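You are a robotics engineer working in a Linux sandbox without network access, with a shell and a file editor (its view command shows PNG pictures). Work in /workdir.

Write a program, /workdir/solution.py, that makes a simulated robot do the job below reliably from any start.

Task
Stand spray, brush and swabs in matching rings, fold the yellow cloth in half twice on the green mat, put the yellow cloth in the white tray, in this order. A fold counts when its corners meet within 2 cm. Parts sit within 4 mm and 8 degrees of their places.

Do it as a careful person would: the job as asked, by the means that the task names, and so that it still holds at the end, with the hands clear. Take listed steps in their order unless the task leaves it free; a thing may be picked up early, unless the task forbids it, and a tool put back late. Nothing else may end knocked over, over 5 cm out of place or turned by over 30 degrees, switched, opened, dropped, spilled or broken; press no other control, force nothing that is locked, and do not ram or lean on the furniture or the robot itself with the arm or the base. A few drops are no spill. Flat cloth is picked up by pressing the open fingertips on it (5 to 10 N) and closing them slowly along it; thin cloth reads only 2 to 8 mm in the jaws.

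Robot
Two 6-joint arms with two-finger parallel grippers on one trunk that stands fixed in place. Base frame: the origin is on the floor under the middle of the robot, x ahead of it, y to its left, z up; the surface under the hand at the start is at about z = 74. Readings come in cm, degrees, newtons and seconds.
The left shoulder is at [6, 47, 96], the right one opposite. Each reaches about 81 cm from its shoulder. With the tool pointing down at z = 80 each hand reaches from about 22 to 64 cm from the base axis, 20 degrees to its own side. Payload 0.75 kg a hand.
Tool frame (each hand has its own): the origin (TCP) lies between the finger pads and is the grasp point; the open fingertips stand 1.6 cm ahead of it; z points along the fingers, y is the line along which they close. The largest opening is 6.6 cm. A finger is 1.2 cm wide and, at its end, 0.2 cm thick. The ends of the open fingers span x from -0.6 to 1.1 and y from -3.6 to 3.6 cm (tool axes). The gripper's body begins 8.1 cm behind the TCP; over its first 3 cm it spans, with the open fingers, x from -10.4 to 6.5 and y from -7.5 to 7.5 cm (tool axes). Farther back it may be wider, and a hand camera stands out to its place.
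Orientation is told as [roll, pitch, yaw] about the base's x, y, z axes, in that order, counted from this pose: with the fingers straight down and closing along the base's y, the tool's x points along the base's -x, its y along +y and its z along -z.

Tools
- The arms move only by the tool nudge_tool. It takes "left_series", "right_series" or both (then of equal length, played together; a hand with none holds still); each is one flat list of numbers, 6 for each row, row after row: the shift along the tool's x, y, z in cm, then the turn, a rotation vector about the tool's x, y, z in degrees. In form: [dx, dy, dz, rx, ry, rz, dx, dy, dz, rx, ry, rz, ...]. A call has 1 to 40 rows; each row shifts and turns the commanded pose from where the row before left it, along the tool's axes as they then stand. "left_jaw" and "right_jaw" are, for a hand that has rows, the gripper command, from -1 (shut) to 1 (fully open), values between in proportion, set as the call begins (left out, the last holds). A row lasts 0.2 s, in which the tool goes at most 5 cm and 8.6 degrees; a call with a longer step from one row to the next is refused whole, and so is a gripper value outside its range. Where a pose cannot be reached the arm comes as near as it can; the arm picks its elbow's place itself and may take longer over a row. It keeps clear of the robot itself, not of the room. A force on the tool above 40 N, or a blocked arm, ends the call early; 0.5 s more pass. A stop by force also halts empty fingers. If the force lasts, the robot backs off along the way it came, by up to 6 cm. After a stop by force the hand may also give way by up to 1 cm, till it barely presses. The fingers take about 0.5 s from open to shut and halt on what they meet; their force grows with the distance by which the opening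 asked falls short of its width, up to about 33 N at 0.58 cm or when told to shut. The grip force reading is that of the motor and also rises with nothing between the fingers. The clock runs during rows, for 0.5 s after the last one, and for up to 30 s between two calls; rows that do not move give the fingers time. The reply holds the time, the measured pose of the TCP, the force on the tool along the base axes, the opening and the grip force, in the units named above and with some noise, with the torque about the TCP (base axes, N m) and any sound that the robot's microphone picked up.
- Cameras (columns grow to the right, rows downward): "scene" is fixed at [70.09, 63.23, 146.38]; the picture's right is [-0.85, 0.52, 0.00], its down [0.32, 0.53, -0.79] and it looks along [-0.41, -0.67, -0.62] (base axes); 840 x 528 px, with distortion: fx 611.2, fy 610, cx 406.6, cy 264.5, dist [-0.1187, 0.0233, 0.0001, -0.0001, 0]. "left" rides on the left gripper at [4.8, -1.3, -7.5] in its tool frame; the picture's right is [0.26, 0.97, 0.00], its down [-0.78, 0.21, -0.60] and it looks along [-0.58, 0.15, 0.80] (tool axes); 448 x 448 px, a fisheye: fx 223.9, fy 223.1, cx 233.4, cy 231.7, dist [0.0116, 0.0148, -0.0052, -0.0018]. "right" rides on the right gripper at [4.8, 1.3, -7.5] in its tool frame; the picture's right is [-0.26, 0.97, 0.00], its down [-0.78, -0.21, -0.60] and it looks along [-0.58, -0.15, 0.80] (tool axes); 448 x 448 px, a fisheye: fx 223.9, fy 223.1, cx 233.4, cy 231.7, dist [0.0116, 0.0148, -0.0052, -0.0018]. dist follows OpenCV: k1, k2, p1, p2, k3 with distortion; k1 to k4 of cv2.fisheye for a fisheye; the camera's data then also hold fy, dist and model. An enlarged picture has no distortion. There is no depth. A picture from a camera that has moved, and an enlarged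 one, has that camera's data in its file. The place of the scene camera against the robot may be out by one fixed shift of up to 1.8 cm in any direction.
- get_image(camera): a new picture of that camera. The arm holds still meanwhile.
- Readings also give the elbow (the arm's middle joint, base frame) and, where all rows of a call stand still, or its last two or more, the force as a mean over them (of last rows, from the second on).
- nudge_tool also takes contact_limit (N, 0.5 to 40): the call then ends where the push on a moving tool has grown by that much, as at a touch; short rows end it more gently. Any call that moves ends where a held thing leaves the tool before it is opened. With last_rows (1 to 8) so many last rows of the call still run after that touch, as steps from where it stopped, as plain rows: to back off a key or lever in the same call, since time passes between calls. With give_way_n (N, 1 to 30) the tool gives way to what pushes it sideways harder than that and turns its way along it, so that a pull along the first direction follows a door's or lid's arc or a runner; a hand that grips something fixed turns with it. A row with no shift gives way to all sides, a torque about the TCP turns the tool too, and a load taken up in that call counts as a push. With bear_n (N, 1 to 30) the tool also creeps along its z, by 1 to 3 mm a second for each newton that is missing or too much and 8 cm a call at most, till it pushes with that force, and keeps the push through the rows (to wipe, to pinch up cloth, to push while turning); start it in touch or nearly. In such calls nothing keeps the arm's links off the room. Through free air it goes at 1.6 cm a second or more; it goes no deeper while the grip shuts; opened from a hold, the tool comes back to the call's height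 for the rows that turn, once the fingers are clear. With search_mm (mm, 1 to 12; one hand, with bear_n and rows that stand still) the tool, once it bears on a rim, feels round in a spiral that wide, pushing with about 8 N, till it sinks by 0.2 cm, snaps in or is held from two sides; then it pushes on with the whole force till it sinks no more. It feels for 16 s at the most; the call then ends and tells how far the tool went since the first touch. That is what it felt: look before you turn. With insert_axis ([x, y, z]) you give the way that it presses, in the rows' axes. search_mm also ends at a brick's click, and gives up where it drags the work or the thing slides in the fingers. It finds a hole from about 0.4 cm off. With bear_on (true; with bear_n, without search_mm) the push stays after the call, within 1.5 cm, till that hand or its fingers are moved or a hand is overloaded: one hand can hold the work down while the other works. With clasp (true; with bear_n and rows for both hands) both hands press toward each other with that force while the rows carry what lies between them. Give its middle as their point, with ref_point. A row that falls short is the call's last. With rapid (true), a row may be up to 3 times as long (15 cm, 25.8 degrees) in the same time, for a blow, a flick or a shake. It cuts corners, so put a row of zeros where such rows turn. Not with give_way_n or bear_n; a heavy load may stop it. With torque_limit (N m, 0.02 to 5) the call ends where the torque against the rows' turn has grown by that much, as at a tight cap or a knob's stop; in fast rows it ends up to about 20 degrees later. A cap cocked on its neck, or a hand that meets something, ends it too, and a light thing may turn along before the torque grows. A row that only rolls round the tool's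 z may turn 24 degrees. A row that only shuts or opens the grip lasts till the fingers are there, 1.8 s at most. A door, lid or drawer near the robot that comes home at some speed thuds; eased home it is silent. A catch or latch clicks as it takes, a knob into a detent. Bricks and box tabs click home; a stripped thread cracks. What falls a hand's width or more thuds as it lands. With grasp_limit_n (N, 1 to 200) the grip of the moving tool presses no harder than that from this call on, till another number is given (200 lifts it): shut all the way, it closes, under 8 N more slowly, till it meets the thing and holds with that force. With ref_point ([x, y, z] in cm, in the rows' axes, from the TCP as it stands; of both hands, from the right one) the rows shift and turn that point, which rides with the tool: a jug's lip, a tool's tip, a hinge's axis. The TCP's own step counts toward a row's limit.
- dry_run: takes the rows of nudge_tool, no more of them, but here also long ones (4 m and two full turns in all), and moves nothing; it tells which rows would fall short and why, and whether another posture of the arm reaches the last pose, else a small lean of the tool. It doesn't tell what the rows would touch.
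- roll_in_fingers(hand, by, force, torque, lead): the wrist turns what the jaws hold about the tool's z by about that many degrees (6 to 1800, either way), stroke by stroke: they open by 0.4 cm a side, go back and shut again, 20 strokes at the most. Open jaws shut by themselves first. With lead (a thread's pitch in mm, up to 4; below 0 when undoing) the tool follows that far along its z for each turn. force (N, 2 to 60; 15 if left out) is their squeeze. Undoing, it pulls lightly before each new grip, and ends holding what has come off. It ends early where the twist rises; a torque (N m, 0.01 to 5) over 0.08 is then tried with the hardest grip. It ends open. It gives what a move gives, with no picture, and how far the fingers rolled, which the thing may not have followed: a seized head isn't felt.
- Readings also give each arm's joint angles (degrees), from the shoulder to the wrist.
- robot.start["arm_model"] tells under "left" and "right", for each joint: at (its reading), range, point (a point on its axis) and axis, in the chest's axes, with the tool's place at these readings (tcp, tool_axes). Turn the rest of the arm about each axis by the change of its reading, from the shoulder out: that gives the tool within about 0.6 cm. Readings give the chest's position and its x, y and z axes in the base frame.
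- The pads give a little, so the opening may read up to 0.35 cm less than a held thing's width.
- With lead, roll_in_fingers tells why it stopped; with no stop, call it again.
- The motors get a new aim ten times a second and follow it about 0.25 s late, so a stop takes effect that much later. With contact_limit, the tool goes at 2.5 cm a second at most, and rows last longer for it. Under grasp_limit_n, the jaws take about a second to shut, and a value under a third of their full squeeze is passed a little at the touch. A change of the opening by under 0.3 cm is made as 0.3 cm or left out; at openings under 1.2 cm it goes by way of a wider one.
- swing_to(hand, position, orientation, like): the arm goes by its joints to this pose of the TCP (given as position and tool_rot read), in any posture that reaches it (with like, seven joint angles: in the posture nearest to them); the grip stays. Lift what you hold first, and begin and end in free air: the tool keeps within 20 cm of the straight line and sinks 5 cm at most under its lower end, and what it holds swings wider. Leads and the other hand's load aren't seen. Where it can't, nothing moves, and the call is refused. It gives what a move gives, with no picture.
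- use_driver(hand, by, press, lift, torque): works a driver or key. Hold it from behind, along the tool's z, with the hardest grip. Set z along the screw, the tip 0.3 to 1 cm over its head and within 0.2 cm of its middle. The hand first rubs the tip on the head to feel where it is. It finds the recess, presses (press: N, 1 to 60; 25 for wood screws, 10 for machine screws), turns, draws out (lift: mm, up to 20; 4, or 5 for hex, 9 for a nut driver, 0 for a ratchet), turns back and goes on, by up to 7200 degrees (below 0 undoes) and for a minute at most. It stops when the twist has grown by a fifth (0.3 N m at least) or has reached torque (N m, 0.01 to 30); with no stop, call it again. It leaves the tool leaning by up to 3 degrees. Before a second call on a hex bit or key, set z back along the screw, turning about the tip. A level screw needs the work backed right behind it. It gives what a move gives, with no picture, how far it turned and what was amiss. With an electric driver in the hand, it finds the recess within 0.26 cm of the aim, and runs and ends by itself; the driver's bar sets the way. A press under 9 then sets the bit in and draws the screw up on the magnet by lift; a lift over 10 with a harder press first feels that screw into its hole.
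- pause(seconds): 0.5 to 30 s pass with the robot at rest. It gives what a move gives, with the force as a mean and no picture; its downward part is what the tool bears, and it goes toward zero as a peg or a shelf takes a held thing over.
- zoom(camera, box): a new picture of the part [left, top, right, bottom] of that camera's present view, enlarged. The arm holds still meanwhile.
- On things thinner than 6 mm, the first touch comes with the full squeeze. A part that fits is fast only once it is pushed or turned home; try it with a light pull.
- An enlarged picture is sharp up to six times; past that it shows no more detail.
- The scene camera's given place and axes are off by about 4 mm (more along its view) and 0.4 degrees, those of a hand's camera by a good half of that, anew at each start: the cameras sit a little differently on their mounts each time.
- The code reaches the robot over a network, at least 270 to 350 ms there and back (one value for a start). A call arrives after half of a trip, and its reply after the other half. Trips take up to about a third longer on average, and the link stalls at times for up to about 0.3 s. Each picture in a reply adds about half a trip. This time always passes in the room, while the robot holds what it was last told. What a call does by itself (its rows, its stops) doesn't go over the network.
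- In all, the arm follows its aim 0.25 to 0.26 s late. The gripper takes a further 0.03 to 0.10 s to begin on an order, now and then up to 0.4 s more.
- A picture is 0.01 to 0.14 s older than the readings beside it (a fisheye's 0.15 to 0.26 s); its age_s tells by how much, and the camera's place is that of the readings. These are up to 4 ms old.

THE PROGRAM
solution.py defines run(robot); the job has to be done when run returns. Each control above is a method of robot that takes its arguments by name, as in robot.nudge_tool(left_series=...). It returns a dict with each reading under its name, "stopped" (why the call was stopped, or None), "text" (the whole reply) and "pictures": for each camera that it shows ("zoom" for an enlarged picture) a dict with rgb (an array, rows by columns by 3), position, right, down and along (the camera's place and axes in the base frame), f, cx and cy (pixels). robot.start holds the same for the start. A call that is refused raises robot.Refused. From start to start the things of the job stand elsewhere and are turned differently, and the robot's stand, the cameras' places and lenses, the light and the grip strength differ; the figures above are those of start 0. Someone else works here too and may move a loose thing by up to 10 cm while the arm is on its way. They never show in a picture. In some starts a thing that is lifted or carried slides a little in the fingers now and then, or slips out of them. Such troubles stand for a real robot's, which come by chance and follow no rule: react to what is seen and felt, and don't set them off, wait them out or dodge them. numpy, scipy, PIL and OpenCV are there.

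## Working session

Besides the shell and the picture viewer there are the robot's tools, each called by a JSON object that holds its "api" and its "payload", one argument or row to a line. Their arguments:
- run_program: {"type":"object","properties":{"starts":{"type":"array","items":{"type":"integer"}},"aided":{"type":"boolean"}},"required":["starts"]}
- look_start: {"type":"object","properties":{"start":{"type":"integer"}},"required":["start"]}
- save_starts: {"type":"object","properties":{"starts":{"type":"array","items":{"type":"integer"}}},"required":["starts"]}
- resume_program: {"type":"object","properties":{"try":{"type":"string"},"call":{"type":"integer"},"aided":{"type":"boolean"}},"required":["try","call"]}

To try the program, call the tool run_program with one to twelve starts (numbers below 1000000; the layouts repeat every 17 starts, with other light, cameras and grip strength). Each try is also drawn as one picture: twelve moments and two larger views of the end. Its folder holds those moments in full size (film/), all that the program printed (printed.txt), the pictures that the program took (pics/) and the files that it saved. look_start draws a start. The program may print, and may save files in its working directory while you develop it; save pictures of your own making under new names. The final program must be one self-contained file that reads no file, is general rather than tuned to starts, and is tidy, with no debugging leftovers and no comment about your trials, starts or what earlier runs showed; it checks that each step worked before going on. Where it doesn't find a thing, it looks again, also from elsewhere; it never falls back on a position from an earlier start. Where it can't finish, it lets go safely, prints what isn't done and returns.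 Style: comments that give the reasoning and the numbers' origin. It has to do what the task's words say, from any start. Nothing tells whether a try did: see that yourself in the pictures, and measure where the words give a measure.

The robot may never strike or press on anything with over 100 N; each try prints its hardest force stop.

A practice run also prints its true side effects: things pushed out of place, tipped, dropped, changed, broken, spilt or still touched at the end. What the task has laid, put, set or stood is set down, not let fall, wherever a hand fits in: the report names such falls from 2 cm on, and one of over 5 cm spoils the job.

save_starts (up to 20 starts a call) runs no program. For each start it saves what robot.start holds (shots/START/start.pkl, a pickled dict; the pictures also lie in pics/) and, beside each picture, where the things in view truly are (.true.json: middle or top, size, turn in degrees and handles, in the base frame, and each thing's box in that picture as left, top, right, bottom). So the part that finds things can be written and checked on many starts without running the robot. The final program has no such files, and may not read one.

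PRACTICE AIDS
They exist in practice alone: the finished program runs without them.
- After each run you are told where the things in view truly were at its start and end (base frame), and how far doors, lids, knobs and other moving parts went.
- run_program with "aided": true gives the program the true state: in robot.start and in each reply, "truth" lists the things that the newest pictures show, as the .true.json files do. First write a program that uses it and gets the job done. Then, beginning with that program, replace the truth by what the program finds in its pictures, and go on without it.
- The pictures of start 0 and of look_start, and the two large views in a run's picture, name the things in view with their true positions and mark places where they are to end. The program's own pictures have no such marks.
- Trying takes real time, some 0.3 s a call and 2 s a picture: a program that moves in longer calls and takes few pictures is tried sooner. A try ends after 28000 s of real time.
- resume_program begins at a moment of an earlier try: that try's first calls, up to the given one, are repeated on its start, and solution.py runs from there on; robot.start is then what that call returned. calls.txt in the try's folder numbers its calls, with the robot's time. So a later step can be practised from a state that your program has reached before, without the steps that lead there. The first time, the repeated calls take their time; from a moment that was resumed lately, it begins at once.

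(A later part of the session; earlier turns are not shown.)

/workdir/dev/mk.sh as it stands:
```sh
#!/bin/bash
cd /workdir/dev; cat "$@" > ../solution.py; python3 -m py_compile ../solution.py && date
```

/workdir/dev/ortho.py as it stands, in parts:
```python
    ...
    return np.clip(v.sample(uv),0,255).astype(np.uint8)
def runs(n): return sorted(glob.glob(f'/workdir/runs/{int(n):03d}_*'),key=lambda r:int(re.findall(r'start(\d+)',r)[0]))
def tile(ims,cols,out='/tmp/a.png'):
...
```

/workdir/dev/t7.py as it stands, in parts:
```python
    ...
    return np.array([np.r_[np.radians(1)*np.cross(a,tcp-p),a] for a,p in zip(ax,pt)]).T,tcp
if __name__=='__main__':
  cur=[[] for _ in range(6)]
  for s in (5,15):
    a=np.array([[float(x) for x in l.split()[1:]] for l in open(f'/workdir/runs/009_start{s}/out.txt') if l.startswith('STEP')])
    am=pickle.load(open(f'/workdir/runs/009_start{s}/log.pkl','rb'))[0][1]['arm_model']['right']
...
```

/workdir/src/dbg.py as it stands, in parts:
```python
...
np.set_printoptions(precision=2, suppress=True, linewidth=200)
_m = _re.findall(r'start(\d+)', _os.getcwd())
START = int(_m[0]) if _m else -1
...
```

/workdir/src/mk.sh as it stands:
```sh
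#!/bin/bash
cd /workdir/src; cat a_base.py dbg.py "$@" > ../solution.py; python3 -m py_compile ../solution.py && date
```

{"api": "run_program", "payload": {
  "starts": [0,24,38,59,81,85,109,123,151,161,170,194],
  "aided": true
}}

```text
start 0: the program ran to its end; ended at 100 s after 80 calls; force stops 0; side effects: none; picture: runs/015_start0/film.png
truly, at the start (base frame, cm): screen spray middle [61.4, -45.0, 79.6], turned 40.0 degrees; dust brush middle [69.0, -16.5, 78.2], turned 88.0 degrees; swab tube middle [67.9, -31.0, 78.0], turned -88.0 degrees; yellow cloth middle [46.0, 7.0, 74.3], its own corners [[27.6, 22.0, 74.3], [31.1, -10.2, 74.3], [63.3, -7.4, 74.3], [59.8, 24.8, 74.3]], 100% lying open; green mat top [47.3, 8.0, 74.2], turned 90.0 degrees; white tray top [39.1, -25.0, 74.4], turned 90.0 degrees; battery cell middle [34.8, -43.0, 75.5], turned -90.0 degrees; battery cell middle [38.8, -43.0, 75.5], turned 90.0 degrees; white tray middle [41.8, -25.0, 75.7], turned -90.0 degrees; battery cell middle [42.8, -43.0, 75.5], turned 90.0 degrees; battery cell middle [46.8, -43.0, 75.5], turned -90.0 degrees; cell rest middle [44.8, -43.0, 74.5], turned -90.0 degrees; battery cell middle [50.8, -43.0, 75.5], turned -90.0 degrees; battery cell middle [54.8, -43.0, 75.5], turned 90.0 degrees; lower battery shell middle [44.8, -64.0, 74.6], turned -90.0 degrees
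truly, at the end (base frame, cm): screen spray middle [61.4, -45.0, 79.6], turned 40.0 degrees; dust brush middle [69.0, -16.5, 78.2], turned 88.0 degrees; swab tube middle [67.9, -31.0, 78.0], turned -88.0 degrees; yellow cloth middle [36.6, -2.5, 74.9], its own corners [[34.9, -3.6, 78.0], [32.6, -10.6, 74.3], [29.5, -9.2, 76.5], [31.6, -3.2, 78.0]], 28% lying open; green mat top [47.3, 8.0, 74.2], turned 90.0 degrees; white tray top [39.1, -25.0, 74.4], turned 90.0 degrees; white tray middle [41.8, -25.0, 75.7], turned -90.0 degrees; battery cell middle [34.8, -43.0, 75.5], turned -90.0 degrees; battery cell middle [38.8, -43.0, 75.5], turned 90.0 degrees; battery cell middle [42.8, -43.0, 75.5], turned 90.0 degrees; cell rest middle [44.8, -43.0, 74.5], turned -90.0 degrees; battery cell middle [46.8, -43.0, 75.5], turned -90.0 degrees; battery cell middle [50.8, -43.0, 75.5], turned -90.0 degrees; battery cell middle [54.8, -43.0, 75.5], turned 90.0 degrees

start 24: the program ran to its end; ended at 109 s after 82 calls; force stops 0; side effects: none; picture: runs/015_start24/film.png
truly, at the start (base frame, cm): screen spray middle [67.1, -28.9, 79.6], turned -89.0 degrees; dust brush middle [61.1, -39.8, 78.2], turned 88.0 degrees; swab tube middle [60.5, -25.8, 78.0], turned -92.0 degrees; yellow cloth middle [49.2, 7.8, 74.3], its own corners [[32.6, 24.6, 74.3], [32.7, -7.7, 74.3], [65.0, -8.3, 74.3], [64.9, 24.0, 74.3]], 100% lying open; green mat top [47.3, 8.0, 74.2], turned 90.0 degrees; white tray top [39.1, -25.0, 74.4], turned 90.0 degrees; minus contact middle [35.6, -83.1, 75.5], turned -90.0 degrees; bridge contact middle [42.2, -83.1, 75.5], turned -90.0 degrees; contact rest middle [44.8, -85.5, 74.5], turned -90.0 degrees; lower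 battery shell middle [44.8, -64.0, 74.6], turned -90.0 degrees; white tray middle [41.8, -25.0, 75.7], turned -90.0 degrees; upper battery shell middle [56.3, -64.0, 74.7], turned -90.0 degrees; battery cell middle [34.8, -43.0, 75.5], turned -90.0 degrees; battery cell middle [38.8, -43.0, 75.5], turned 90.0 degrees
truly, at the end (base frame, cm): screen spray middle [67.1, -28.9, 79.6], turned -89.0 degrees; dust brush middle [61.1, -39.8, 78.2], turned 88.0 degrees; swab tube middle [60.5, -25.8, 78.0], turned -92.0 degrees; yellow cloth middle [40.4, 0.1, 74.8], its own corners [[35.2, -7.8, 76.4], [33.2, -7.7, 74.3], [31.8, -6.9, 74.3], [34.3, -7.8, 74.9]], 29% lying open; green mat top [47.3, 8.0, 74.2], turned 90.0 degrees; white tray top [39.1, -25.0, 74.4], turned 90.0 degrees; white tray middle [41.8, -25.0, 75.7], turned -90.0 degrees; battery cell middle [34.8, -43.0, 75.5], turned -90.0 degrees; battery cell middle [38.8, -43.0, 75.5], turned 90.0 degrees; battery cell middle [42.8, -43.0, 75.5], turned 90.0 degrees; cell rest middle [44.8, -43.0, 74.5], turned -90.0 degrees; battery cell middle [46.8, -43.0, 75.5], turned -90.0 degrees; battery cell middle [50.8, -43.0, 75.5], turned -90.0 degrees; battery cell middle [54.8, -43.0, 75.5], turned 90.0 degrees

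start 38: the program ran to its end; ended at 108 s after 82 calls; force stops 0; side effects: none; picture: runs/015_start38/film.png
truly, at the start (base frame, cm): screen spray middle [63.7, -40.5, 79.6], turned -136.0 degrees; dust brush middle [59.7, -25.6, 78.2], turned -145.0 degrees; swab tube middle [68.8, -22.5, 78.0], turned -136.0 degrees; yellow cloth middle [47.5, 6.2, 74.3], its own corners [[29.7, 21.9, 74.3], [32.0, -10.4, 74.3], [64.2, -8.8, 74.3], [62.0, 23.4, 74.3]], 100% lying open; green mat top [47.3, 3.0, 74.2], turned 90.0 degrees; white tray top [39.1, -30.0, 74.4], turned 90.0 degrees; minus contact middle [35.6, -88.1, 75.5], turned -90.0 degrees; bridge contact middle [42.2, -88.1, 75.5], turned -90.0 degrees; lower battery shell middle [44.8, -69.0, 74.6], turned -90.0 degrees; contact rest middle [44.8, -90.5, 74.5], turned -90.0 degrees; battery cell middle [34.8, -48.0, 75.5], turned -90.0 degrees; upper battery shell middle [56.3, -69.0, 74.7], turned -90.0 degrees; battery cell middle [38.8, -48.0, 75.5], turned 90.0 degrees; battery cell middle [42.8, -48.0, 75.5], turned 90.0 degrees; cell rest middle [44.8, -48.0, 74.5], turned -90.0 degrees
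truly, at the end (base frame, cm): screen spray middle [63.7, -40.5, 79.6], turned -136.0 degrees; dust brush middle [59.7, -25.6, 78.2], turned -145.0 degrees; swab tube middle [68.8, -22.5, 78.0], turned -136.0 degrees; yellow cloth middle [38.4, 0.9, 74.8], its own corners [[26.8, 13.9, 74.6], [33.5, -10.9, 74.3], [31.5, -9.4, 74.4], [34.2, -8.5, 74.8]], 38% lying open; green mat top [47.3, 3.0, 74.2], turned 90.0 degrees; white tray top [39.1, -30.0, 74.4], turned 90.0 degrees; white tray middle [41.8, -30.0, 75.7], turned -90.0 degrees; battery cell middle [34.8, -48.0, 75.5], turned -90.0 degrees; battery cell middle [38.8, -48.0, 75.5], turned 90.0 degrees; battery cell middle [42.8, -48.0, 75.5], turned 90.0 degrees; cell rest middle [44.8, -48.0, 74.5], turned -90.0 degrees; battery cell middle [46.8, -48.0, 75.5], turned -90.0 degrees; battery cell middle [50.8, -48.0, 75.5], turned -90.0 degrees; battery cell middle [54.8, -48.0, 75.5], turned 90.0 degrees

start 59: the program ran to its end; ended at 31 s after 25 calls; force stops 0; side effects: polish cloth is still touched; picture: runs/015_start59/film.png
truly, at the start (base frame, cm): screen spray middle [59.1, -27.2, 79.6], turned 175.0 degrees; dust brush middle [71.4, -20.6, 78.2], turned 16.0 degrees; swab tube middle [63.7, -17.4, 78.0], turned 33.0 degrees; yellow cloth middle [46.0, 5.9, 74.3], its own corners [[28.0, 21.3, 74.3], [30.7, -10.9, 74.3], [62.9, -8.9, 74.3], [60.3, 23.3, 74.3]], 100% lying open; green mat top [47.3, 8.0, 74.2], turned 90.0 degrees; white tray top [39.1, -25.0, 74.4], turned 90.0 degrees; white tray middle [41.8, -25.0, 75.7], turned -90.0 degrees; battery cell middle [38.8, -43.0, 75.5], turned 90.0 degrees; battery cell middle [34.8, -43.0, 75.5], turned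 -90.0 degrees; battery cell middle [42.8, -43.0, 75.5], turned 90.0 degrees; battery cell middle [46.8, -43.0, 75.5], turned -90.0 degrees; cell rest middle [44.8, -43.0, 74.5], turned -90.0 degrees; battery cell middle [50.8, -43.0, 75.5], turned -90.0 degrees; battery cell middle [54.8, -43.0, 75.5], turned 90.0 degrees; lower battery shell middle [44.8, -64.0, 74.6], turned -90.0 degrees; upper battery shell middle [56.3, -64.0, 74.7], turned -90.0 degrees
truly, at the end (base frame, cm): screen spray middle [59.1, -27.2, 79.6], turned 175.0 degrees; dust brush middle [71.4, -20.6, 78.2], turned 16.0 degrees; swab tube middle [63.9, -17.4, 78.0], turned 30.0 degrees; yellow cloth middle [46.1, 6.0, 74.3], its own corners [[28.4, 21.5, 74.3], [30.7, -10.7, 74.3], [62.9, -8.7, 74.3], [59.4, 20.8, 75.4]], 100% lying open; green mat top [47.3, 8.0, 74.2], turned 90.0 degrees; white tray top [39.1, -25.0, 74.4], turned 90.0 degrees; white tray middle [41.8, -25.0, 75.7], turned -90.0 degrees; battery cell middle [54.8, -43.0, 75.5], turned 90.0 degrees; battery cell middle [50.8, -43.0, 75.5], turned -90.0 degrees; loudspeaker middle [54.7, 58.8, 75.7], turned -90.0 degrees; battery cell middle [46.8, -43.0, 75.5], turned -90.0 degrees; port board middle [48.8, 58.8, 75.6], turned -90.0 degrees; cell rest middle [44.8, -43.0, 74.5], turned -90.0 degrees; battery cell middle [42.8, -43.0, 75.5], turned 90.0 degrees; vibration motor middle [54.7, 62.8, 75.7], turned -90.0 degrees; battery cell middle [38.8, -43.0, 75.5], turned 90.0 degrees

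start 81: the program ran to its end; ended at 101 s after 80 calls; force stops 0; side effects: none; picture: runs/015_start81/film.png
truly, at the start (base frame, cm): screen spray middle [66.5, -18.5, 79.6], turned 165.0 degrees; dust brush middle [65.7, -30.4, 78.2], turned -76.0 degrees; swab tube middle [60.9, -41.2, 78.0], turned 7.0 degrees; yellow cloth middle [45.7, 5.7, 74.3], its own corners [[27.6, 21.0, 74.3], [30.5, -11.2, 74.3], [62.7, -9.0, 74.3], [59.8, 23.2, 74.3]], 100% lying open; green mat top [47.3, 8.0, 74.2], turned 90.0 degrees; white tray top [39.1, -25.0, 74.4], turned 90.0 degrees; white tray middle [41.8, -25.0, 75.7], turned -90.0 degrees; battery cell middle [34.8, -43.0, 75.5], turned -90.0 degrees; battery cell middle [38.8, -43.0, 75.5], turned 90.0 degrees; battery cell middle [42.8, -43.0, 75.5], turned 90.0 degrees; battery cell middle [46.8, -43.0, 75.5], turned -90.0 degrees; cell rest middle [44.8, -43.0, 74.5], turned -90.0 degrees; battery cell middle [50.8, -43.0, 75.5], turned -90.0 degrees; battery cell middle [54.8, -43.0, 75.5], turned 90.0 degrees
truly, at the end (base frame, cm): screen spray middle [66.5, -18.5, 79.6], turned 165.0 degrees; dust brush middle [65.7, -30.4, 78.2], turned -76.0 degrees; swab tube middle [60.9, -41.2, 78.0], turned 7.0 degrees; yellow cloth middle [35.4, -4.4, 74.9], its own corners [[28.9, -5.5, 75.2], [32.3, -11.7, 74.3], [27.5, -10.9, 74.3], [27.5, -6.4, 76.7]], 28% lying open; green mat top [47.3, 8.0, 74.2], turned 90.0 degrees; white tray top [39.1, -25.0, 74.4], turned 90.0 degrees; white tray middle [41.8, -25.0, 75.7], turned -90.0 degrees; battery cell middle [38.8, -43.0, 75.5], turned 90.0 degrees; battery cell middle [42.8, -43.0, 75.5], turned 90.0 degrees; battery cell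 middle [34.8, -43.0, 75.5], turned -90.0 degrees; port board middle [48.8, 58.8, 75.6], turned -90.0 degrees; battery cell middle [46.8, -43.0, 75.5], turned -90.0 degrees; cell rest middle [44.8, -43.0, 74.5], turned -90.0 degrees; battery cell middle [50.8, -43.0, 75.5], turned -90.0 degrees; loudspeaker middle [54.7, 58.8, 75.7], turned -90.0 degrees

start 85: the program ran to its end; ended at 103 s after 80 calls; force stops 0; side effects: none; picture: runs/015_start85/film.png
truly, at the start (base frame, cm): screen spray middle [61.4, -45.0, 79.6], turned 40.0 degrees; dust brush middle [69.0, -16.5, 78.2], turned 88.0 degrees; swab tube middle [68.0, -30.9, 78.0], turned -88.0 degrees; yellow cloth middle [46.0, 7.0, 74.3], its own corners [[27.6, 22.0, 74.3], [31.1, -10.1, 74.3], [63.3, -7.3, 74.3], [59.8, 24.8, 74.3]], 100% lying open; green mat top [47.3, 8.0, 74.2], turned 90.0 degrees; white tray top [39.1, -25.0, 74.4], turned 90.0 degrees; minus contact middle [35.6, -83.1, 75.5], turned -90.0 degrees; bridge contact middle [42.2, -83.1, 75.5], turned -90.0 degrees; contact rest middle [44.8, -85.5, 74.5], turned -90.0 degrees; lower battery shell middle [44.8, -64.0, 74.6], turned -90.0 degrees; white tray middle [41.8, -25.0, 75.7], turned -90.0 degrees; upper battery shell middle [56.3, -64.0, 74.7], turned -90.0 degrees; battery cell middle [34.8, -43.0, 75.5], turned -90.0 degrees
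truly, at the end (base frame, cm): screen spray middle [61.4, -45.0, 79.6], turned 40.0 degrees; dust brush middle [69.0, -16.5, 78.2], turned 88.0 degrees; swab tube middle [68.0, -30.9, 78.0], turned -88.0 degrees; yellow cloth middle [35.9, -1.6, 75.0], its own corners [[29.2, -7.6, 75.5], [33.8, -10.6, 74.3], [27.5, -9.7, 74.8], [28.5, -9.7, 76.4]], 30% lying open; green mat top [47.3, 8.0, 74.2], turned 90.0 degrees; white tray top [39.1, -25.0, 74.4], turned 90.0 degrees; white tray middle [41.8, -25.0, 75.7], turned -90.0 degrees; battery cell middle [34.8, -43.0, 75.5], turned -90.0 degrees; battery cell middle [38.8, -43.0, 75.5], turned 90.0 degrees; battery cell middle [42.8, -43.0, 75.5], turned 90.0 degrees; cell rest middle [44.8, -43.0, 74.5], turned -90.0 degrees; battery cell middle [46.8, -43.0, 75.5], turned -90.0 degrees; battery cell middle [50.8, -43.0, 75.5], turned -90.0 degrees; battery cell middle [54.8, -43.0, 75.5], turned 90.0 degrees

start 109: the program ran to its end; ended at 108 s after 82 calls; force stops 0; side effects: none; picture: runs/015_start109/film.png
truly, at the start (base frame, cm): screen spray middle [67.1, -28.9, 79.6], turned -89.0 degrees; dust brush middle [61.1, -39.8, 78.2], turned 88.0 degrees; swab tube middle [60.5, -25.8, 78.0], turned -92.0 degrees; yellow cloth middle [49.2, 7.8, 74.3], its own corners [[32.6, 24.6, 74.3], [32.7, -7.7, 74.3], [65.0, -8.3, 74.3], [64.9, 24.0, 74.3]], 100% lying open; green mat top [47.3, 8.0, 74.2], turned 90.0 degrees; white tray top [39.1, -25.0, 74.4], turned 90.0 degrees; minus contact middle [35.6, -83.1, 75.5], turned -90.0 degrees; bridge contact middle [42.2, -83.1, 75.5], turned -90.0 degrees; contact rest middle [44.8, -85.5, 74.5], turned -90.0 degrees; lower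 battery shell middle [44.8, -64.0, 74.6], turned -90.0 degrees; white tray middle [41.8, -25.0, 75.7], turned -90.0 degrees; upper battery shell middle [56.3, -64.0, 74.7], turned -90.0 degrees; battery cell middle [34.8, -43.0, 75.5], turned -90.0 degrees
truly, at the end (base frame, cm): screen spray middle [67.1, -28.9, 79.6], turned -89.0 degrees; dust brush middle [61.1, -39.8, 78.2], turned 88.0 degrees; swab tube middle [60.5, -25.8, 78.0], turned -92.0 degrees; yellow cloth middle [38.9, -0.1, 74.7], its own corners [[32.2, -6.4, 76.5], [33.6, -7.8, 74.3], [30.1, -6.8, 74.3], [30.0, -6.3, 74.3]], 29% lying open; green mat top [47.3, 8.0, 74.2], turned 90.0 degrees; white tray top [39.1, -25.0, 74.4], turned 90.0 degrees; white tray middle [41.8, -25.0, 75.7], turned -90.0 degrees; battery cell middle [34.8, -43.0, 75.5], turned -90.0 degrees; battery cell middle [38.8, -43.0, 75.5], turned 90.0 degrees; battery cell middle [42.8, -43.0, 75.5], turned 90.0 degrees; cell rest middle [44.8, -43.0, 74.5], turned -90.0 degrees; battery cell middle [46.8, -43.0, 75.5], turned -90.0 degrees; battery cell middle [50.8, -43.0, 75.5], turned -90.0 degrees; battery cell middle [54.8, -43.0, 75.5], turned 90.0 degrees

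start 123: the program ran to its end; ended at 29 s after 24 calls; force stops 0; side effects: polish cloth is still touched; picture: runs/015_start123/film.png
truly, at the start (base frame, cm): screen spray middle [63.7, -40.5, 79.6], turned -136.0 degrees; dust brush middle [59.7, -25.6, 78.2], turned -145.0 degrees; swab tube middle [68.8, -22.5, 78.0], turned -136.0 degrees; yellow cloth middle [47.5, 6.2, 74.3], its own corners [[29.7, 21.9, 74.3], [32.0, -10.4, 74.3], [64.2, -8.8, 74.3], [62.0, 23.4, 74.3]], 100% lying open; green mat top [47.3, 3.0, 74.2], turned 90.0 degrees; white tray top [39.1, -30.0, 74.4], turned 90.0 degrees; minus contact middle [35.6, -88.1, 75.5], turned -90.0 degrees; bridge contact middle [42.2, -88.1, 75.5], turned -90.0 degrees; lower battery shell middle [44.8, -69.0, 74.6], turned -90.0 degrees; contact rest middle [44.8, -90.5, 74.5], turned -90.0 degrees; battery cell middle [34.8, -48.0, 75.5], turned -90.0 degrees; battery cell middle [38.8, -48.0, 75.5], turned 90.0 degrees; upper battery shell middle [56.3, -69.0, 74.7], turned -90.0 degrees; battery cell middle [42.8, -48.0, 75.5], turned 90.0 degrees
truly, at the end (base frame, cm): screen spray middle [63.7, -40.5, 79.6], turned -136.0 degrees; dust brush middle [59.7, -25.6, 78.2], turned -145.0 degrees; swab tube middle [68.8, -22.5, 78.0], turned -136.0 degrees; yellow cloth middle [47.6, 6.4, 74.3], its own corners [[30.0, 22.0, 74.3], [32.2, -10.3, 74.3], [64.1, -8.2, 74.3], [60.5, 21.5, 75.4]], 100% lying open; green mat top [47.3, 3.0, 74.2], turned 90.0 degrees; white tray middle [41.8, -30.0, 75.7], turned -90.0 degrees; loudspeaker middle [54.7, 53.8, 75.7], turned -90.0 degrees; port board middle [48.8, 53.8, 75.6], turned -90.0 degrees; link strip middle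 [59.3, 58.4, 75.6], turned -90.0 degrees; module rest middle [53.3, 58.0, 74.7], turned -90.0 degrees; battery cell middle [54.8, -48.0, 75.5], turned 90.0 degrees; phone battery middle [48.7, 60.4, 75.7], turned -90.0 degrees; battery cell middle [50.8, -48.0, 75.5], turned -90.0 degrees; battery cell middle [46.8, -48.0, 75.5], turned -90.0 degrees; cell rest middle [44.8, -48.0, 74.5], turned -90.0 degrees; battery cell middle [42.8, -48.0, 75.5], turned 90.0 degrees

start 151: the program ran to its end; ended at 99 s after 79 calls; force stops 0; side effects: none; picture: runs/015_start151/film.png
truly, at the start (base frame, cm): screen spray middle [65.6, -42.1, 79.6], turned 99.0 degrees; dust brush middle [62.4, -29.7, 78.2], turned -149.0 degrees; swab tube middle [59.4, -42.3, 78.0], turned 51.0 degrees; yellow cloth middle [46.4, 0.3, 74.3], its own corners [[29.2, 16.6, 74.3], [30.3, -15.7, 74.3], [62.6, -15.3, 74.3], [61.5, 17.0, 74.3]], 100% lying open; green mat top [47.3, -2.0, 74.2], turned 90.0 degrees; white tray top [39.1, -35.0, 74.4], turned 90.0 degrees; white tray middle [41.8, -35.0, 75.7], turned -90.0 degrees; battery cell middle [34.8, -53.0, 75.5], turned -90.0 degrees; battery cell middle [38.8, -53.0, 75.5], turned 90.0 degrees; battery cell middle [42.8, -53.0, 75.5], turned 90.0 degrees; battery cell middle [46.8, -53.0, 75.5], turned -90.0 degrees; cell rest middle [44.8, -53.0, 74.5], turned -90.0 degrees; battery cell middle [50.8, -53.0, 75.5], turned -90.0 degrees; battery cell middle [54.8, -53.0, 75.5], turned 90.0 degrees
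truly, at the end (base frame, cm): screen spray middle [65.6, -42.1, 79.6], turned 99.0 degrees; dust brush middle [62.4, -29.7, 78.2], turned -149.0 degrees; swab tube middle [59.4, -42.3, 78.0], turned 51.0 degrees; yellow cloth middle [36.9, -7.3, 74.9], its own corners [[30.0, -13.4, 75.8], [31.2, -16.0, 74.3], [29.0, -14.9, 74.5], [31.4, -15.9, 74.6]], 27% lying open; green mat top [47.3, -2.0, 74.2], turned 90.0 degrees; white tray top [39.1, -35.0, 74.4], turned 90.0 degrees; white tray middle [41.8, -35.0, 75.7], turned -90.0 degrees; battery cell middle [38.8, -53.0, 75.5], turned 90.0 degrees; battery cell middle [42.8, -53.0, 75.5], turned 90.0 degrees; battery cell middle [34.8, -53.0, 75.5], turned -90.0 degrees; battery cell middle [46.8, -53.0, 75.5], turned -90.0 degrees; cell rest middle [44.8, -53.0, 74.5], turned -90.0 degrees; port board middle [48.8, 48.8, 75.6], turned -90.0 degrees; battery cell middle [50.8, -53.0, 75.5], turned -90.0 degrees

start 161: the program ran to its end; ended at 29 s after 25 calls; force stops 0; side effects: polish cloth is still touched; picture: runs/015_start161/film.png
truly, at the start (base frame, cm): screen spray middle [59.1, -27.2, 79.6], turned 175.0 degrees; dust brush middle [71.4, -20.6, 78.2], turned 16.0 degrees; swab tube middle [63.7, -17.4, 78.0], turned 33.0 degrees; yellow cloth middle [46.0, 5.9, 74.3], its own corners [[28.0, 21.3, 74.3], [30.7, -10.9, 74.3], [62.9, -8.9, 74.3], [60.3, 23.3, 74.3]], 100% lying open; green mat top [47.3, 8.0, 74.2], turned 90.0 degrees; white tray top [39.1, -25.0, 74.4], turned 90.0 degrees; white tray middle [41.8, -25.0, 75.7], turned -90.0 degrees; battery cell middle [38.8, -43.0, 75.5], turned 90.0 degrees; battery cell middle [34.8, -43.0, 75.5], turned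 -90.0 degrees; battery cell middle [42.8, -43.0, 75.5], turned 90.0 degrees; battery cell middle [46.8, -43.0, 75.5], turned -90.0 degrees; cell rest middle [44.8, -43.0, 74.5], turned -90.0 degrees; battery cell middle [50.8, -43.0, 75.5], turned -90.0 degrees; battery cell middle [54.8, -43.0, 75.5], turned 90.0 degrees
truly, at the end (base frame, cm): screen spray middle [59.1, -27.2, 79.6], turned 175.0 degrees; dust brush middle [71.4, -20.6, 78.2], turned 16.0 degrees; swab tube middle [64.0, -17.4, 78.0], turned 33.0 degrees; yellow cloth middle [46.2, 6.1, 74.3], its own corners [[28.5, 21.7, 74.3], [30.7, -10.6, 74.3], [63.0, -8.7, 74.3], [59.6, 21.4, 75.5]], 100% lying open; green mat top [47.3, 8.0, 74.2], turned 90.0 degrees; white tray top [39.1, -25.0, 74.4], turned 90.0 degrees; white tray middle [41.8, -25.0, 75.7], turned -90.0 degrees; battery cell middle [54.8, -43.0, 75.5], turned 90.0 degrees; battery cell middle [50.8, -43.0, 75.5], turned -90.0 degrees; loudspeaker middle [54.7, 58.8, 75.7], turned -90.0 degrees; battery cell middle [46.8, -43.0, 75.5], turned -90.0 degrees; port board middle [48.8, 58.8, 75.6], turned -90.0 degrees; cell rest middle [44.8, -43.0, 74.5], turned -90.0 degrees; battery cell middle [42.8, -43.0, 75.5], turned 90.0 degrees; link strip middle [59.3, 63.4, 75.6], turned -90.0 degrees; battery cell middle [38.8, -43.0, 75.5], turned 90.0 degrees

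start 170: the program ran to its end; ended at 105 s after 81 calls; force stops 0; side effects: none; picture: runs/015_start170/film.png
truly, at the start (base frame, cm): screen spray middle [61.4, -45.0, 79.6], turned 40.0 degrees; dust brush middle [69.0, -16.5, 78.2], turned 88.0 degrees; swab tube middle [67.9, -31.0, 78.0], turned -88.0 degrees; yellow cloth middle [46.0, 7.0, 74.3], its own corners [[27.6, 22.0, 74.3], [31.1, -10.2, 74.3], [63.3, -7.4, 74.3], [59.8, 24.8, 74.3]], 100% lying open; green mat top [47.3, 8.0, 74.2], turned 90.0 degrees; white tray top [39.1, -25.0, 74.4], turned 90.0 degrees; white tray middle [41.8, -25.0, 75.7], turned -90.0 degrees; battery cell middle [34.8, -43.0, 75.5], turned -90.0 degrees; battery cell middle [38.8, -43.0, 75.5], turned 90.0 degrees; battery cell middle [42.8, -43.0, 75.5], turned 90.0 degrees; battery cell middle [46.8, -43.0, 75.5], turned -90.0 degrees; cell rest middle [44.8, -43.0, 74.5], turned -90.0 degrees; battery cell middle [50.8, -43.0, 75.5], turned -90.0 degrees; battery cell middle [54.8, -43.0, 75.5], turned 90.0 degrees
truly, at the end (base frame, cm): screen spray middle [61.4, -45.0, 79.6], turned 40.0 degrees; dust brush middle [69.0, -16.5, 78.2], turned 88.0 degrees; swab tube middle [67.9, -31.0, 78.0], turned -88.0 degrees; yellow cloth middle [37.9, -1.4, 74.9], its own corners [[32.6, -9.6, 75.3], [32.2, -10.5, 74.3], [30.9, -9.7, 75.0], [34.1, -10.7, 74.4]], 26% lying open; green mat top [47.3, 8.0, 74.2], turned 90.0 degrees; white tray top [39.1, -25.0, 74.4], turned 90.0 degrees; white tray middle [41.8, -25.0, 75.7], turned -90.0 degrees; battery cell middle [34.8, -43.0, 75.5], turned -90.0 degrees; battery cell middle [38.8, -43.0, 75.5], turned 90.0 degrees; battery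 cell middle [42.8, -43.0, 75.5], turned 90.0 degrees; cell rest middle [44.8, -43.0, 74.5], turned -90.0 degrees; battery cell middle [46.8, -43.0, 75.5], turned -90.0 degrees; battery cell middle [50.8, -43.0, 75.5], turned -90.0 degrees; battery cell middle [54.8, -43.0, 75.5], turned 90.0 degrees

start 194: the program ran to its end; ended at 110 s after 82 calls; force stops 0; side effects: none; picture: runs/015_start194/film.png
truly, at the start (base frame, cm): screen spray middle [67.1, -28.9, 79.6], turned -89.0 degrees; dust brush middle [61.1, -39.8, 78.2], turned 88.0 degrees; swab tube middle [60.5, -25.8, 78.0], turned -92.0 degrees; yellow cloth middle [49.2, 7.8, 74.3], its own corners [[32.6, 24.6, 74.3], [32.7, -7.7, 74.3], [65.0, -8.3, 74.3], [64.9, 24.0, 74.3]], 100% lying open; green mat top [47.3, 8.0, 74.2], turned 90.0 degrees; white tray top [39.1, -25.0, 74.4], turned 90.0 degrees; battery cell middle [38.8, -43.0, 75.5], turned 90.0 degrees; battery cell middle [34.8, -43.0, 75.5], turned -90.0 degrees; white tray middle [41.8, -25.0, 75.7], turned -90.0 degrees; battery cell middle [42.8, -43.0, 75.5], turned 90.0 degrees; battery cell middle [46.8, -43.0, 75.5], turned -90.0 degrees; cell rest middle [44.8, -43.0, 74.5], turned -90.0 degrees; battery cell middle [50.8, -43.0, 75.5], turned -90.0 degrees; battery cell middle [54.8, -43.0, 75.5], turned 90.0 degrees
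truly, at the end (base frame, cm): screen spray middle [67.1, -28.9, 79.6], turned -89.0 degrees; dust brush middle [61.1, -39.8, 78.2], turned 88.0 degrees; swab tube middle [60.5, -25.8, 78.0], turned -92.0 degrees; yellow cloth middle [42.1, 1.9, 75.3], its own corners [[33.4, -5.7, 75.1], [33.2, -7.9, 74.3], [55.7, 6.7, 74.4], [35.4, -7.4, 75.2]], 32% lying open; green mat top [47.3, 8.0, 74.2], turned 90.0 degrees; white tray top [39.1, -25.0, 74.4], turned 90.0 degrees; white tray middle [41.8, -25.0, 75.7], turned -90.0 degrees; battery cell middle [34.8, -43.0, 75.5], turned -90.0 degrees; battery cell middle [38.8, -43.0, 75.5], turned 90.0 degrees; battery cell middle [42.8, -43.0, 75.5], turned 90.0 degrees; cell rest middle [44.8, -43.0, 74.5], turned -90.0 degrees; battery cell middle [46.8, -43.0, 75.5], turned -90.0 degrees; battery cell middle [50.8, -43.0, 75.5], turned -90.0 degrees; battery cell middle [54.8, -43.0, 75.5], turned 90.0 degrees
```

```bash
cd /workdir; cat > dev/rs.py <<'E'
import sys,glob,re
# rs.py run 'regex' [width]: matching lines of each try
def runs(n): return sorted(glob.glob(f'/workdir/runs/{int(n):03d}_*'),key=lambda r:int(re.findall(r'start(\d+)',r)[0]))
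if __name__=='__main__':
  W=int(sys.argv[3]) if len(sys.argv)>3 else 150
  for n in sys.argv[1].split(','):
    for r in runs(n):
        print('==',r.split('/')[-1])
        for l in open(r+'/out.txt'):
            if re.search(sys.argv[2],l):
                l=re.sub(r'^#(\d+) t=\d+ ',r'\1 ',l.rstrip()); l=re.sub(r'\[\[.*?\]\]','',l) if len(sys.argv)<5 else l; l=re.sub(r'array|np.float64','',l); l=re.sub(r'\s+',' ',l).replace('[ ','[').replace(' ]',']')
                print(' ',l[:W])
E
python3 dev/rs.py 15 'FOLD|shift|PINCHED|TROUBLE' 110; cut -c1-200 runs/015_start24/out.txt | sed -n '5,32p'
```

```text
== 015_start0
  25 PINCHED [('left', 0, 0.21, ([0.42, 0.32, 0.85])), ('right', 30, 0.15, ([-0.07, -1.07, 0.65]))]
  46 FOLD1 top 76.7 dL [-1.1 -2.9 1.9] dR [-3.1 1.4 2.2] dB [-4.5 32. 0.] max 32.3
  46 shift 
  60 PINCHED [('left', 0, 0.61, ([0.08, 0.69, 0.22]))]
  80 FOLD2 top 78.3 dL [-3.3 0.4 0.] dR [-3.1 1.4 2.2] dB [2.3 7. 3.7] max 8.3
== 015_start24
  25 PINCHED [('left', 14, 0.19, ([-0.3 , 0.44, 0.7])), ('right', 32, 0.15, ([-0.79, -0.92, 0.66]))]
  47 FOLD1 top 75.9 dL [-0.6 -1.3 1.6] dR [-0.7 0.5 0.] dB [0. 32.4 0.] max 32.4
  47 shift 
  61 PINCHED [('left', 0, 0.46, ([0.11, 0.8 , 0.36]))]
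  82 FOLD2 top 77.2 dL [-0.9 0. -1.5] dR [-1.4 0.8 0.] dB [2. -0.1 2.1] max 4.1
== 015_start38
  25 PINCHED [('left', 4, 0.19, ([-0.02, 0.59, 1.1])), ('right', 32, 0.15, ([-0.39, -0.86, 0.42]))]
  47 FOLD1 top 75.7 dL [1.8 -1.3 1.1] dR [-1.6 1.1 0.2] dB [-3.4 32.2 0.] max 32.4
  47 shift 
  61 PINCHED [('left', 0, 0.19, ([0.28, 1.15, 0.49]))]
  82 FOLD2 top 77.4 dL [7.4 -22.4 0.2] dR [-2. 1.5 0.1] dB [-6.7 24.8 0.3] max 25.7
== 015_start59
  25 PINCHED [('left', 0, 0.2, ([0.68, 0.4 , 0.95])), ('right', 28, 0.0, ([-0.74, -0.98, 0.72]))]
== 015_start81
  25 PINCHED [('left', 0, 0.2, ([0.15, 0.33, 1.18])), ('right', 26, 0.19, ([-0.2 , -0.72, 0.44]))]
  46 FOLD1 top 76.5 dL [0.7 -2.2 1.6] dR [-4.7 0.5 0.3] dB [-4.1 32. 0.] max 32.3
  46 shift 
  60 PINCHED [('left', 0, 0.27, ([-0.02, 0.77, 0.53]))]
  80 FOLD2 top 78.0 dL [-1.4 -0.9 1.5] dR [-4.8 0.8 0.] dB [-3.4 6.2 0.9] max 7.5
== 015_start85
  23 PINCHED [('left', 0, 0.22, ([0.47, 0.16, 0.56])), ('right', 30, 0.19, ([1.15, 0.06, 1.]))]
  45 FOLD1 top 76.0 dL [-0.6 -0.5 1.7] dR [-6.4 1.3 0.8] dB [-5.6 31.9 0.] max 32.4
  45 shift 
  59 PINCHED [('left', 0, 0.72, ([-0.02, 0.87, 0.06]))]
  80 FOLD2 top 78.8 dL [-0.7 -2.1 0.9] dR [-6.3 0.9 0.5] dB [-4.6 3. 1.2] max 6.4
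== 015_start109
  25 PINCHED [('left', 12, 0.17, ([-0.15, 0.21, 0.54])), ('right', 32, 0.17, ([-0.63, -1. , 0.97]))]
  47 FOLD1 top 75.9 dL [-0.2 -2.6 1.2] dR [-3.1 0.8 0.6] dB [-0.4 32.3 0.] max 32.3
  47 shift 
  61 PINCHED [('left', 0, 0.29, ([0.07, 0.97, 0.46]))]
  82 FOLD2 top 76.6 dL [-2.2 0.1 -2.2] dR [-3.5 1. 0.] dB [-1.4 1.4 2.2] max 3.9
== 015_start123
  24 PINCHED [('left', 6, 0.2, ([0.2 , 0.55, 0.97])), ('right', 32, 0.0, ([-0.26, -1.73, 0.79]))]
== 015_start151
  24 PINCHED [('left', 12, 0.18, ([0.3 , 1.33, 0.68])), ('right', 16, 0.22, ([0.13, -0.39, 0.87]))]
  45 FOLD1 top 75.7 dL [0.9 -1.6 1.] dR [-1.5 0.5 0.5] dB [-1.9 32.3 0.] max 32.4
  45 shift 
  59 PINCHED [('left', 0, 0.52, ([0.02, 0.78, 0.39]))]
  79 FOLD2 top 77.7 dL [1.4 -2.5 -1.2] dR [-2.2 1.1 0.2] dB [-1.2 2.6 1.5] max 3.2
== 015_start161
  25 PINCHED [('left', 0, 0.24, ([0.7, 0.4, 1.1])), ('right', 28, 0.0, ([-0.95, -0.76, 0.5]))]
== 015_start170
  24 PINCHED [('left', 0, 0.21, ([0.19, 0.28, 0.45])), ('right', 30, 0.17, ([-0.32, -0.61, 0.3]))]
  46 FOLD1 top 75.7 dL [1.8 -2. 1.3] dR [-1.2 0.9 0.9] dB [-4.3 32.1 0.] max 32.4
  46 shift 
  60 PINCHED [('left', 0, 0.29, ([0.06, 0.66, 0.66]))]
  81 FOLD2 top 77.9 dL [1.5 -1.1 -0.9] dR [-1.3 0.8 0.7] dB [0.4 0.9 1.] max 3.4
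== 015_start194
  25 PINCHED [('left', 12, 0.24, ([-0.44, 0.59, 0.74])), ('right', 34, 0.09, ([-0.94, -1.51, 0.56]))]
  47 FOLD1 top 77.0 dL [1.3 -1.6 1.7] dR [23. 14.5 0.] dB [-0.5 32.4 0.] max 32.4
  47 shift 
  61 PINCHED [('left', 0, 0.24, ([0.26, 1.07, 0.63]))]
  82 FOLD2 top 78.9 dL [2. -1.7 0.1] dR [22.5 14.6 0.1] dB [0.2 2.2 0.8] max 26.8
#6 t=8 locate left [-0.01  0.01 -0.04] [-0.06  0.01 -0.34] 287
#7 t=8 locate right [ 0.02 -0.01  0.01] [-0.01 -0.04 -0.02] 210
#8 t=8 sheet [[32.8, 23.9], [33.0, -7.9], [65.0, -8.5], [64.8, 23.7]] [33.2 33.4] [[32.6, 24.6, 74.3], [32.7, -7.7, 74.3], [65.0, -8.3, 74.3], [64.9, 24.0, 74.3]]
#10 t=15 locate left [0.29 0.13 0.27] [-1.01 -0.33 -0.52] 149
#10 t=15   corner left [64.92 23.58 74.4 ] [ 0.09 -0.11  0.  ]
#11 t=15 locate right [-0.04  0.18 -0.07] [-0.36 -0.02 -0.28] 207
#11 t=15   corner right [65.09 -8.59 74.4 ] [ 0.07 -0.08  0.  ]
#13 t=18   corner left [64.91 23.5  74.4 ] [-0.   -0.08  0.  ]
#14 t=18   corner right [65.06 -8.63 74.4 ] [-0.04 -0.04  0.  ]
#16 t=23    text: None ['right hand out of reach, approached as far as the arm can: row 4 (row 4: joint 2 at its end (1 is at the shoulder); short by 0.0 cm and 0.0 degrees)']
#16 t=23   touch left 0.2944104045577234 [-13.0, 5.5, 7.6]
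#17 t=23   corner left [64.98 23.42 74.4 ] [ 0.07 -0.08  0.  ]
#17 t=23   inset left [-1.72 -2.46 -0.  ] [-1.29 -2.48 -0.15]
#17 t=23   touch right 0.13244588453979134 [-9.6, -6.9, 6.4]
#18 t=23   corner right [65.07 -8.56 74.4 ] [0.01 0.07 0.  ]
#18 t=23   inset right [-1.72  2.46 -0.  ] [-1.34  2.57 -0.15]
#25 t=34 PINCHED [('left', 14, 0.19, array([-0.3 ,  0.44,  0.7 ])), ('right', 32, 0.15, array([-0.79, -0.92,  0.66]))]
#25 t=34   end lean [0. 0. 0.] target [34.11 21.41 74.8 ]
#25 t=34   end lean [0. 0. 0.] target [34.36 -5.33 74.8 ]
#28 t=38   mid [[33.2, 24.7, 74.3], [33.2, -7.7, 74.3], [48.1, -6.6, 85.3], [49.0, 22.0, 85.6]] top 86.6 dL [15.8 -2.7 11.3] dR [14.9  1.1 11. ] dB [ 0.  32.4  0. ] max 36.4
#30 t=43 locate left [ 0.13 -0.13 -0.18] [ 1.5  -0.37  1.89] 118
#30 t=43   bottom left [32.82 23.89 74.4 ] None
#31 t=43 locate right [-0.18 -0.13  0.19] [0.56 0.46 0.22] 115
#31 t=43   bottom right [33.02 -7.91 74.4 ] None
#33 t=43   pre [[33.2, 24.7, 74.3], [33.2, -7.7, 74.3], [36.4, -5.6, 79.1], [36.5, 22.3, 79.0]] top 80.5 dL [ 3.3 -2.4  4.7] dR [3.2 2.1 4.8] dB [ 0.  32.4  0. ] max 32.4
#34 t=48   at left [34.04 21.65 74.75] 0.19 [1.1, -1.8, 2.6]
#34 t=48   at right [34.42 -5.64 74.77] 0.15 [-1.9, -1.6, 2.9]
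#36 t=48   end [[33.2, 24.7, 74.3], [33.2, -7.7, 74.3], [34.4, -5.6, 74.7], [34.4, 22.4, 75.0]] top 76.6 dL [ 1.2 -2.3  0.7] dR [1.2 2.1 0.4] dB [ 0.  32.4  0. ] max 32.4
```

```bash
cd /workdir && ls && wc -l src/*.py && cat mk.sh && cat src/a_base.py src/dbg.py src/b_rig.py
```

```text
__pycache__
dev
pics
runs
shots
solution.py
src
start0
summ.py
  168 src/a_base.py
  197 src/b_rig.py
  110 src/c_mat.py
  268 src/d_solids.py
   58 src/dbg.py
  119 src/e_bench.py
  233 src/f_items.py
  168 src/g_cloth.py
   76 src/x_fold.py
   12 src/z_items.py
 1409 totalcat: mk.sh: No such file or directory
```

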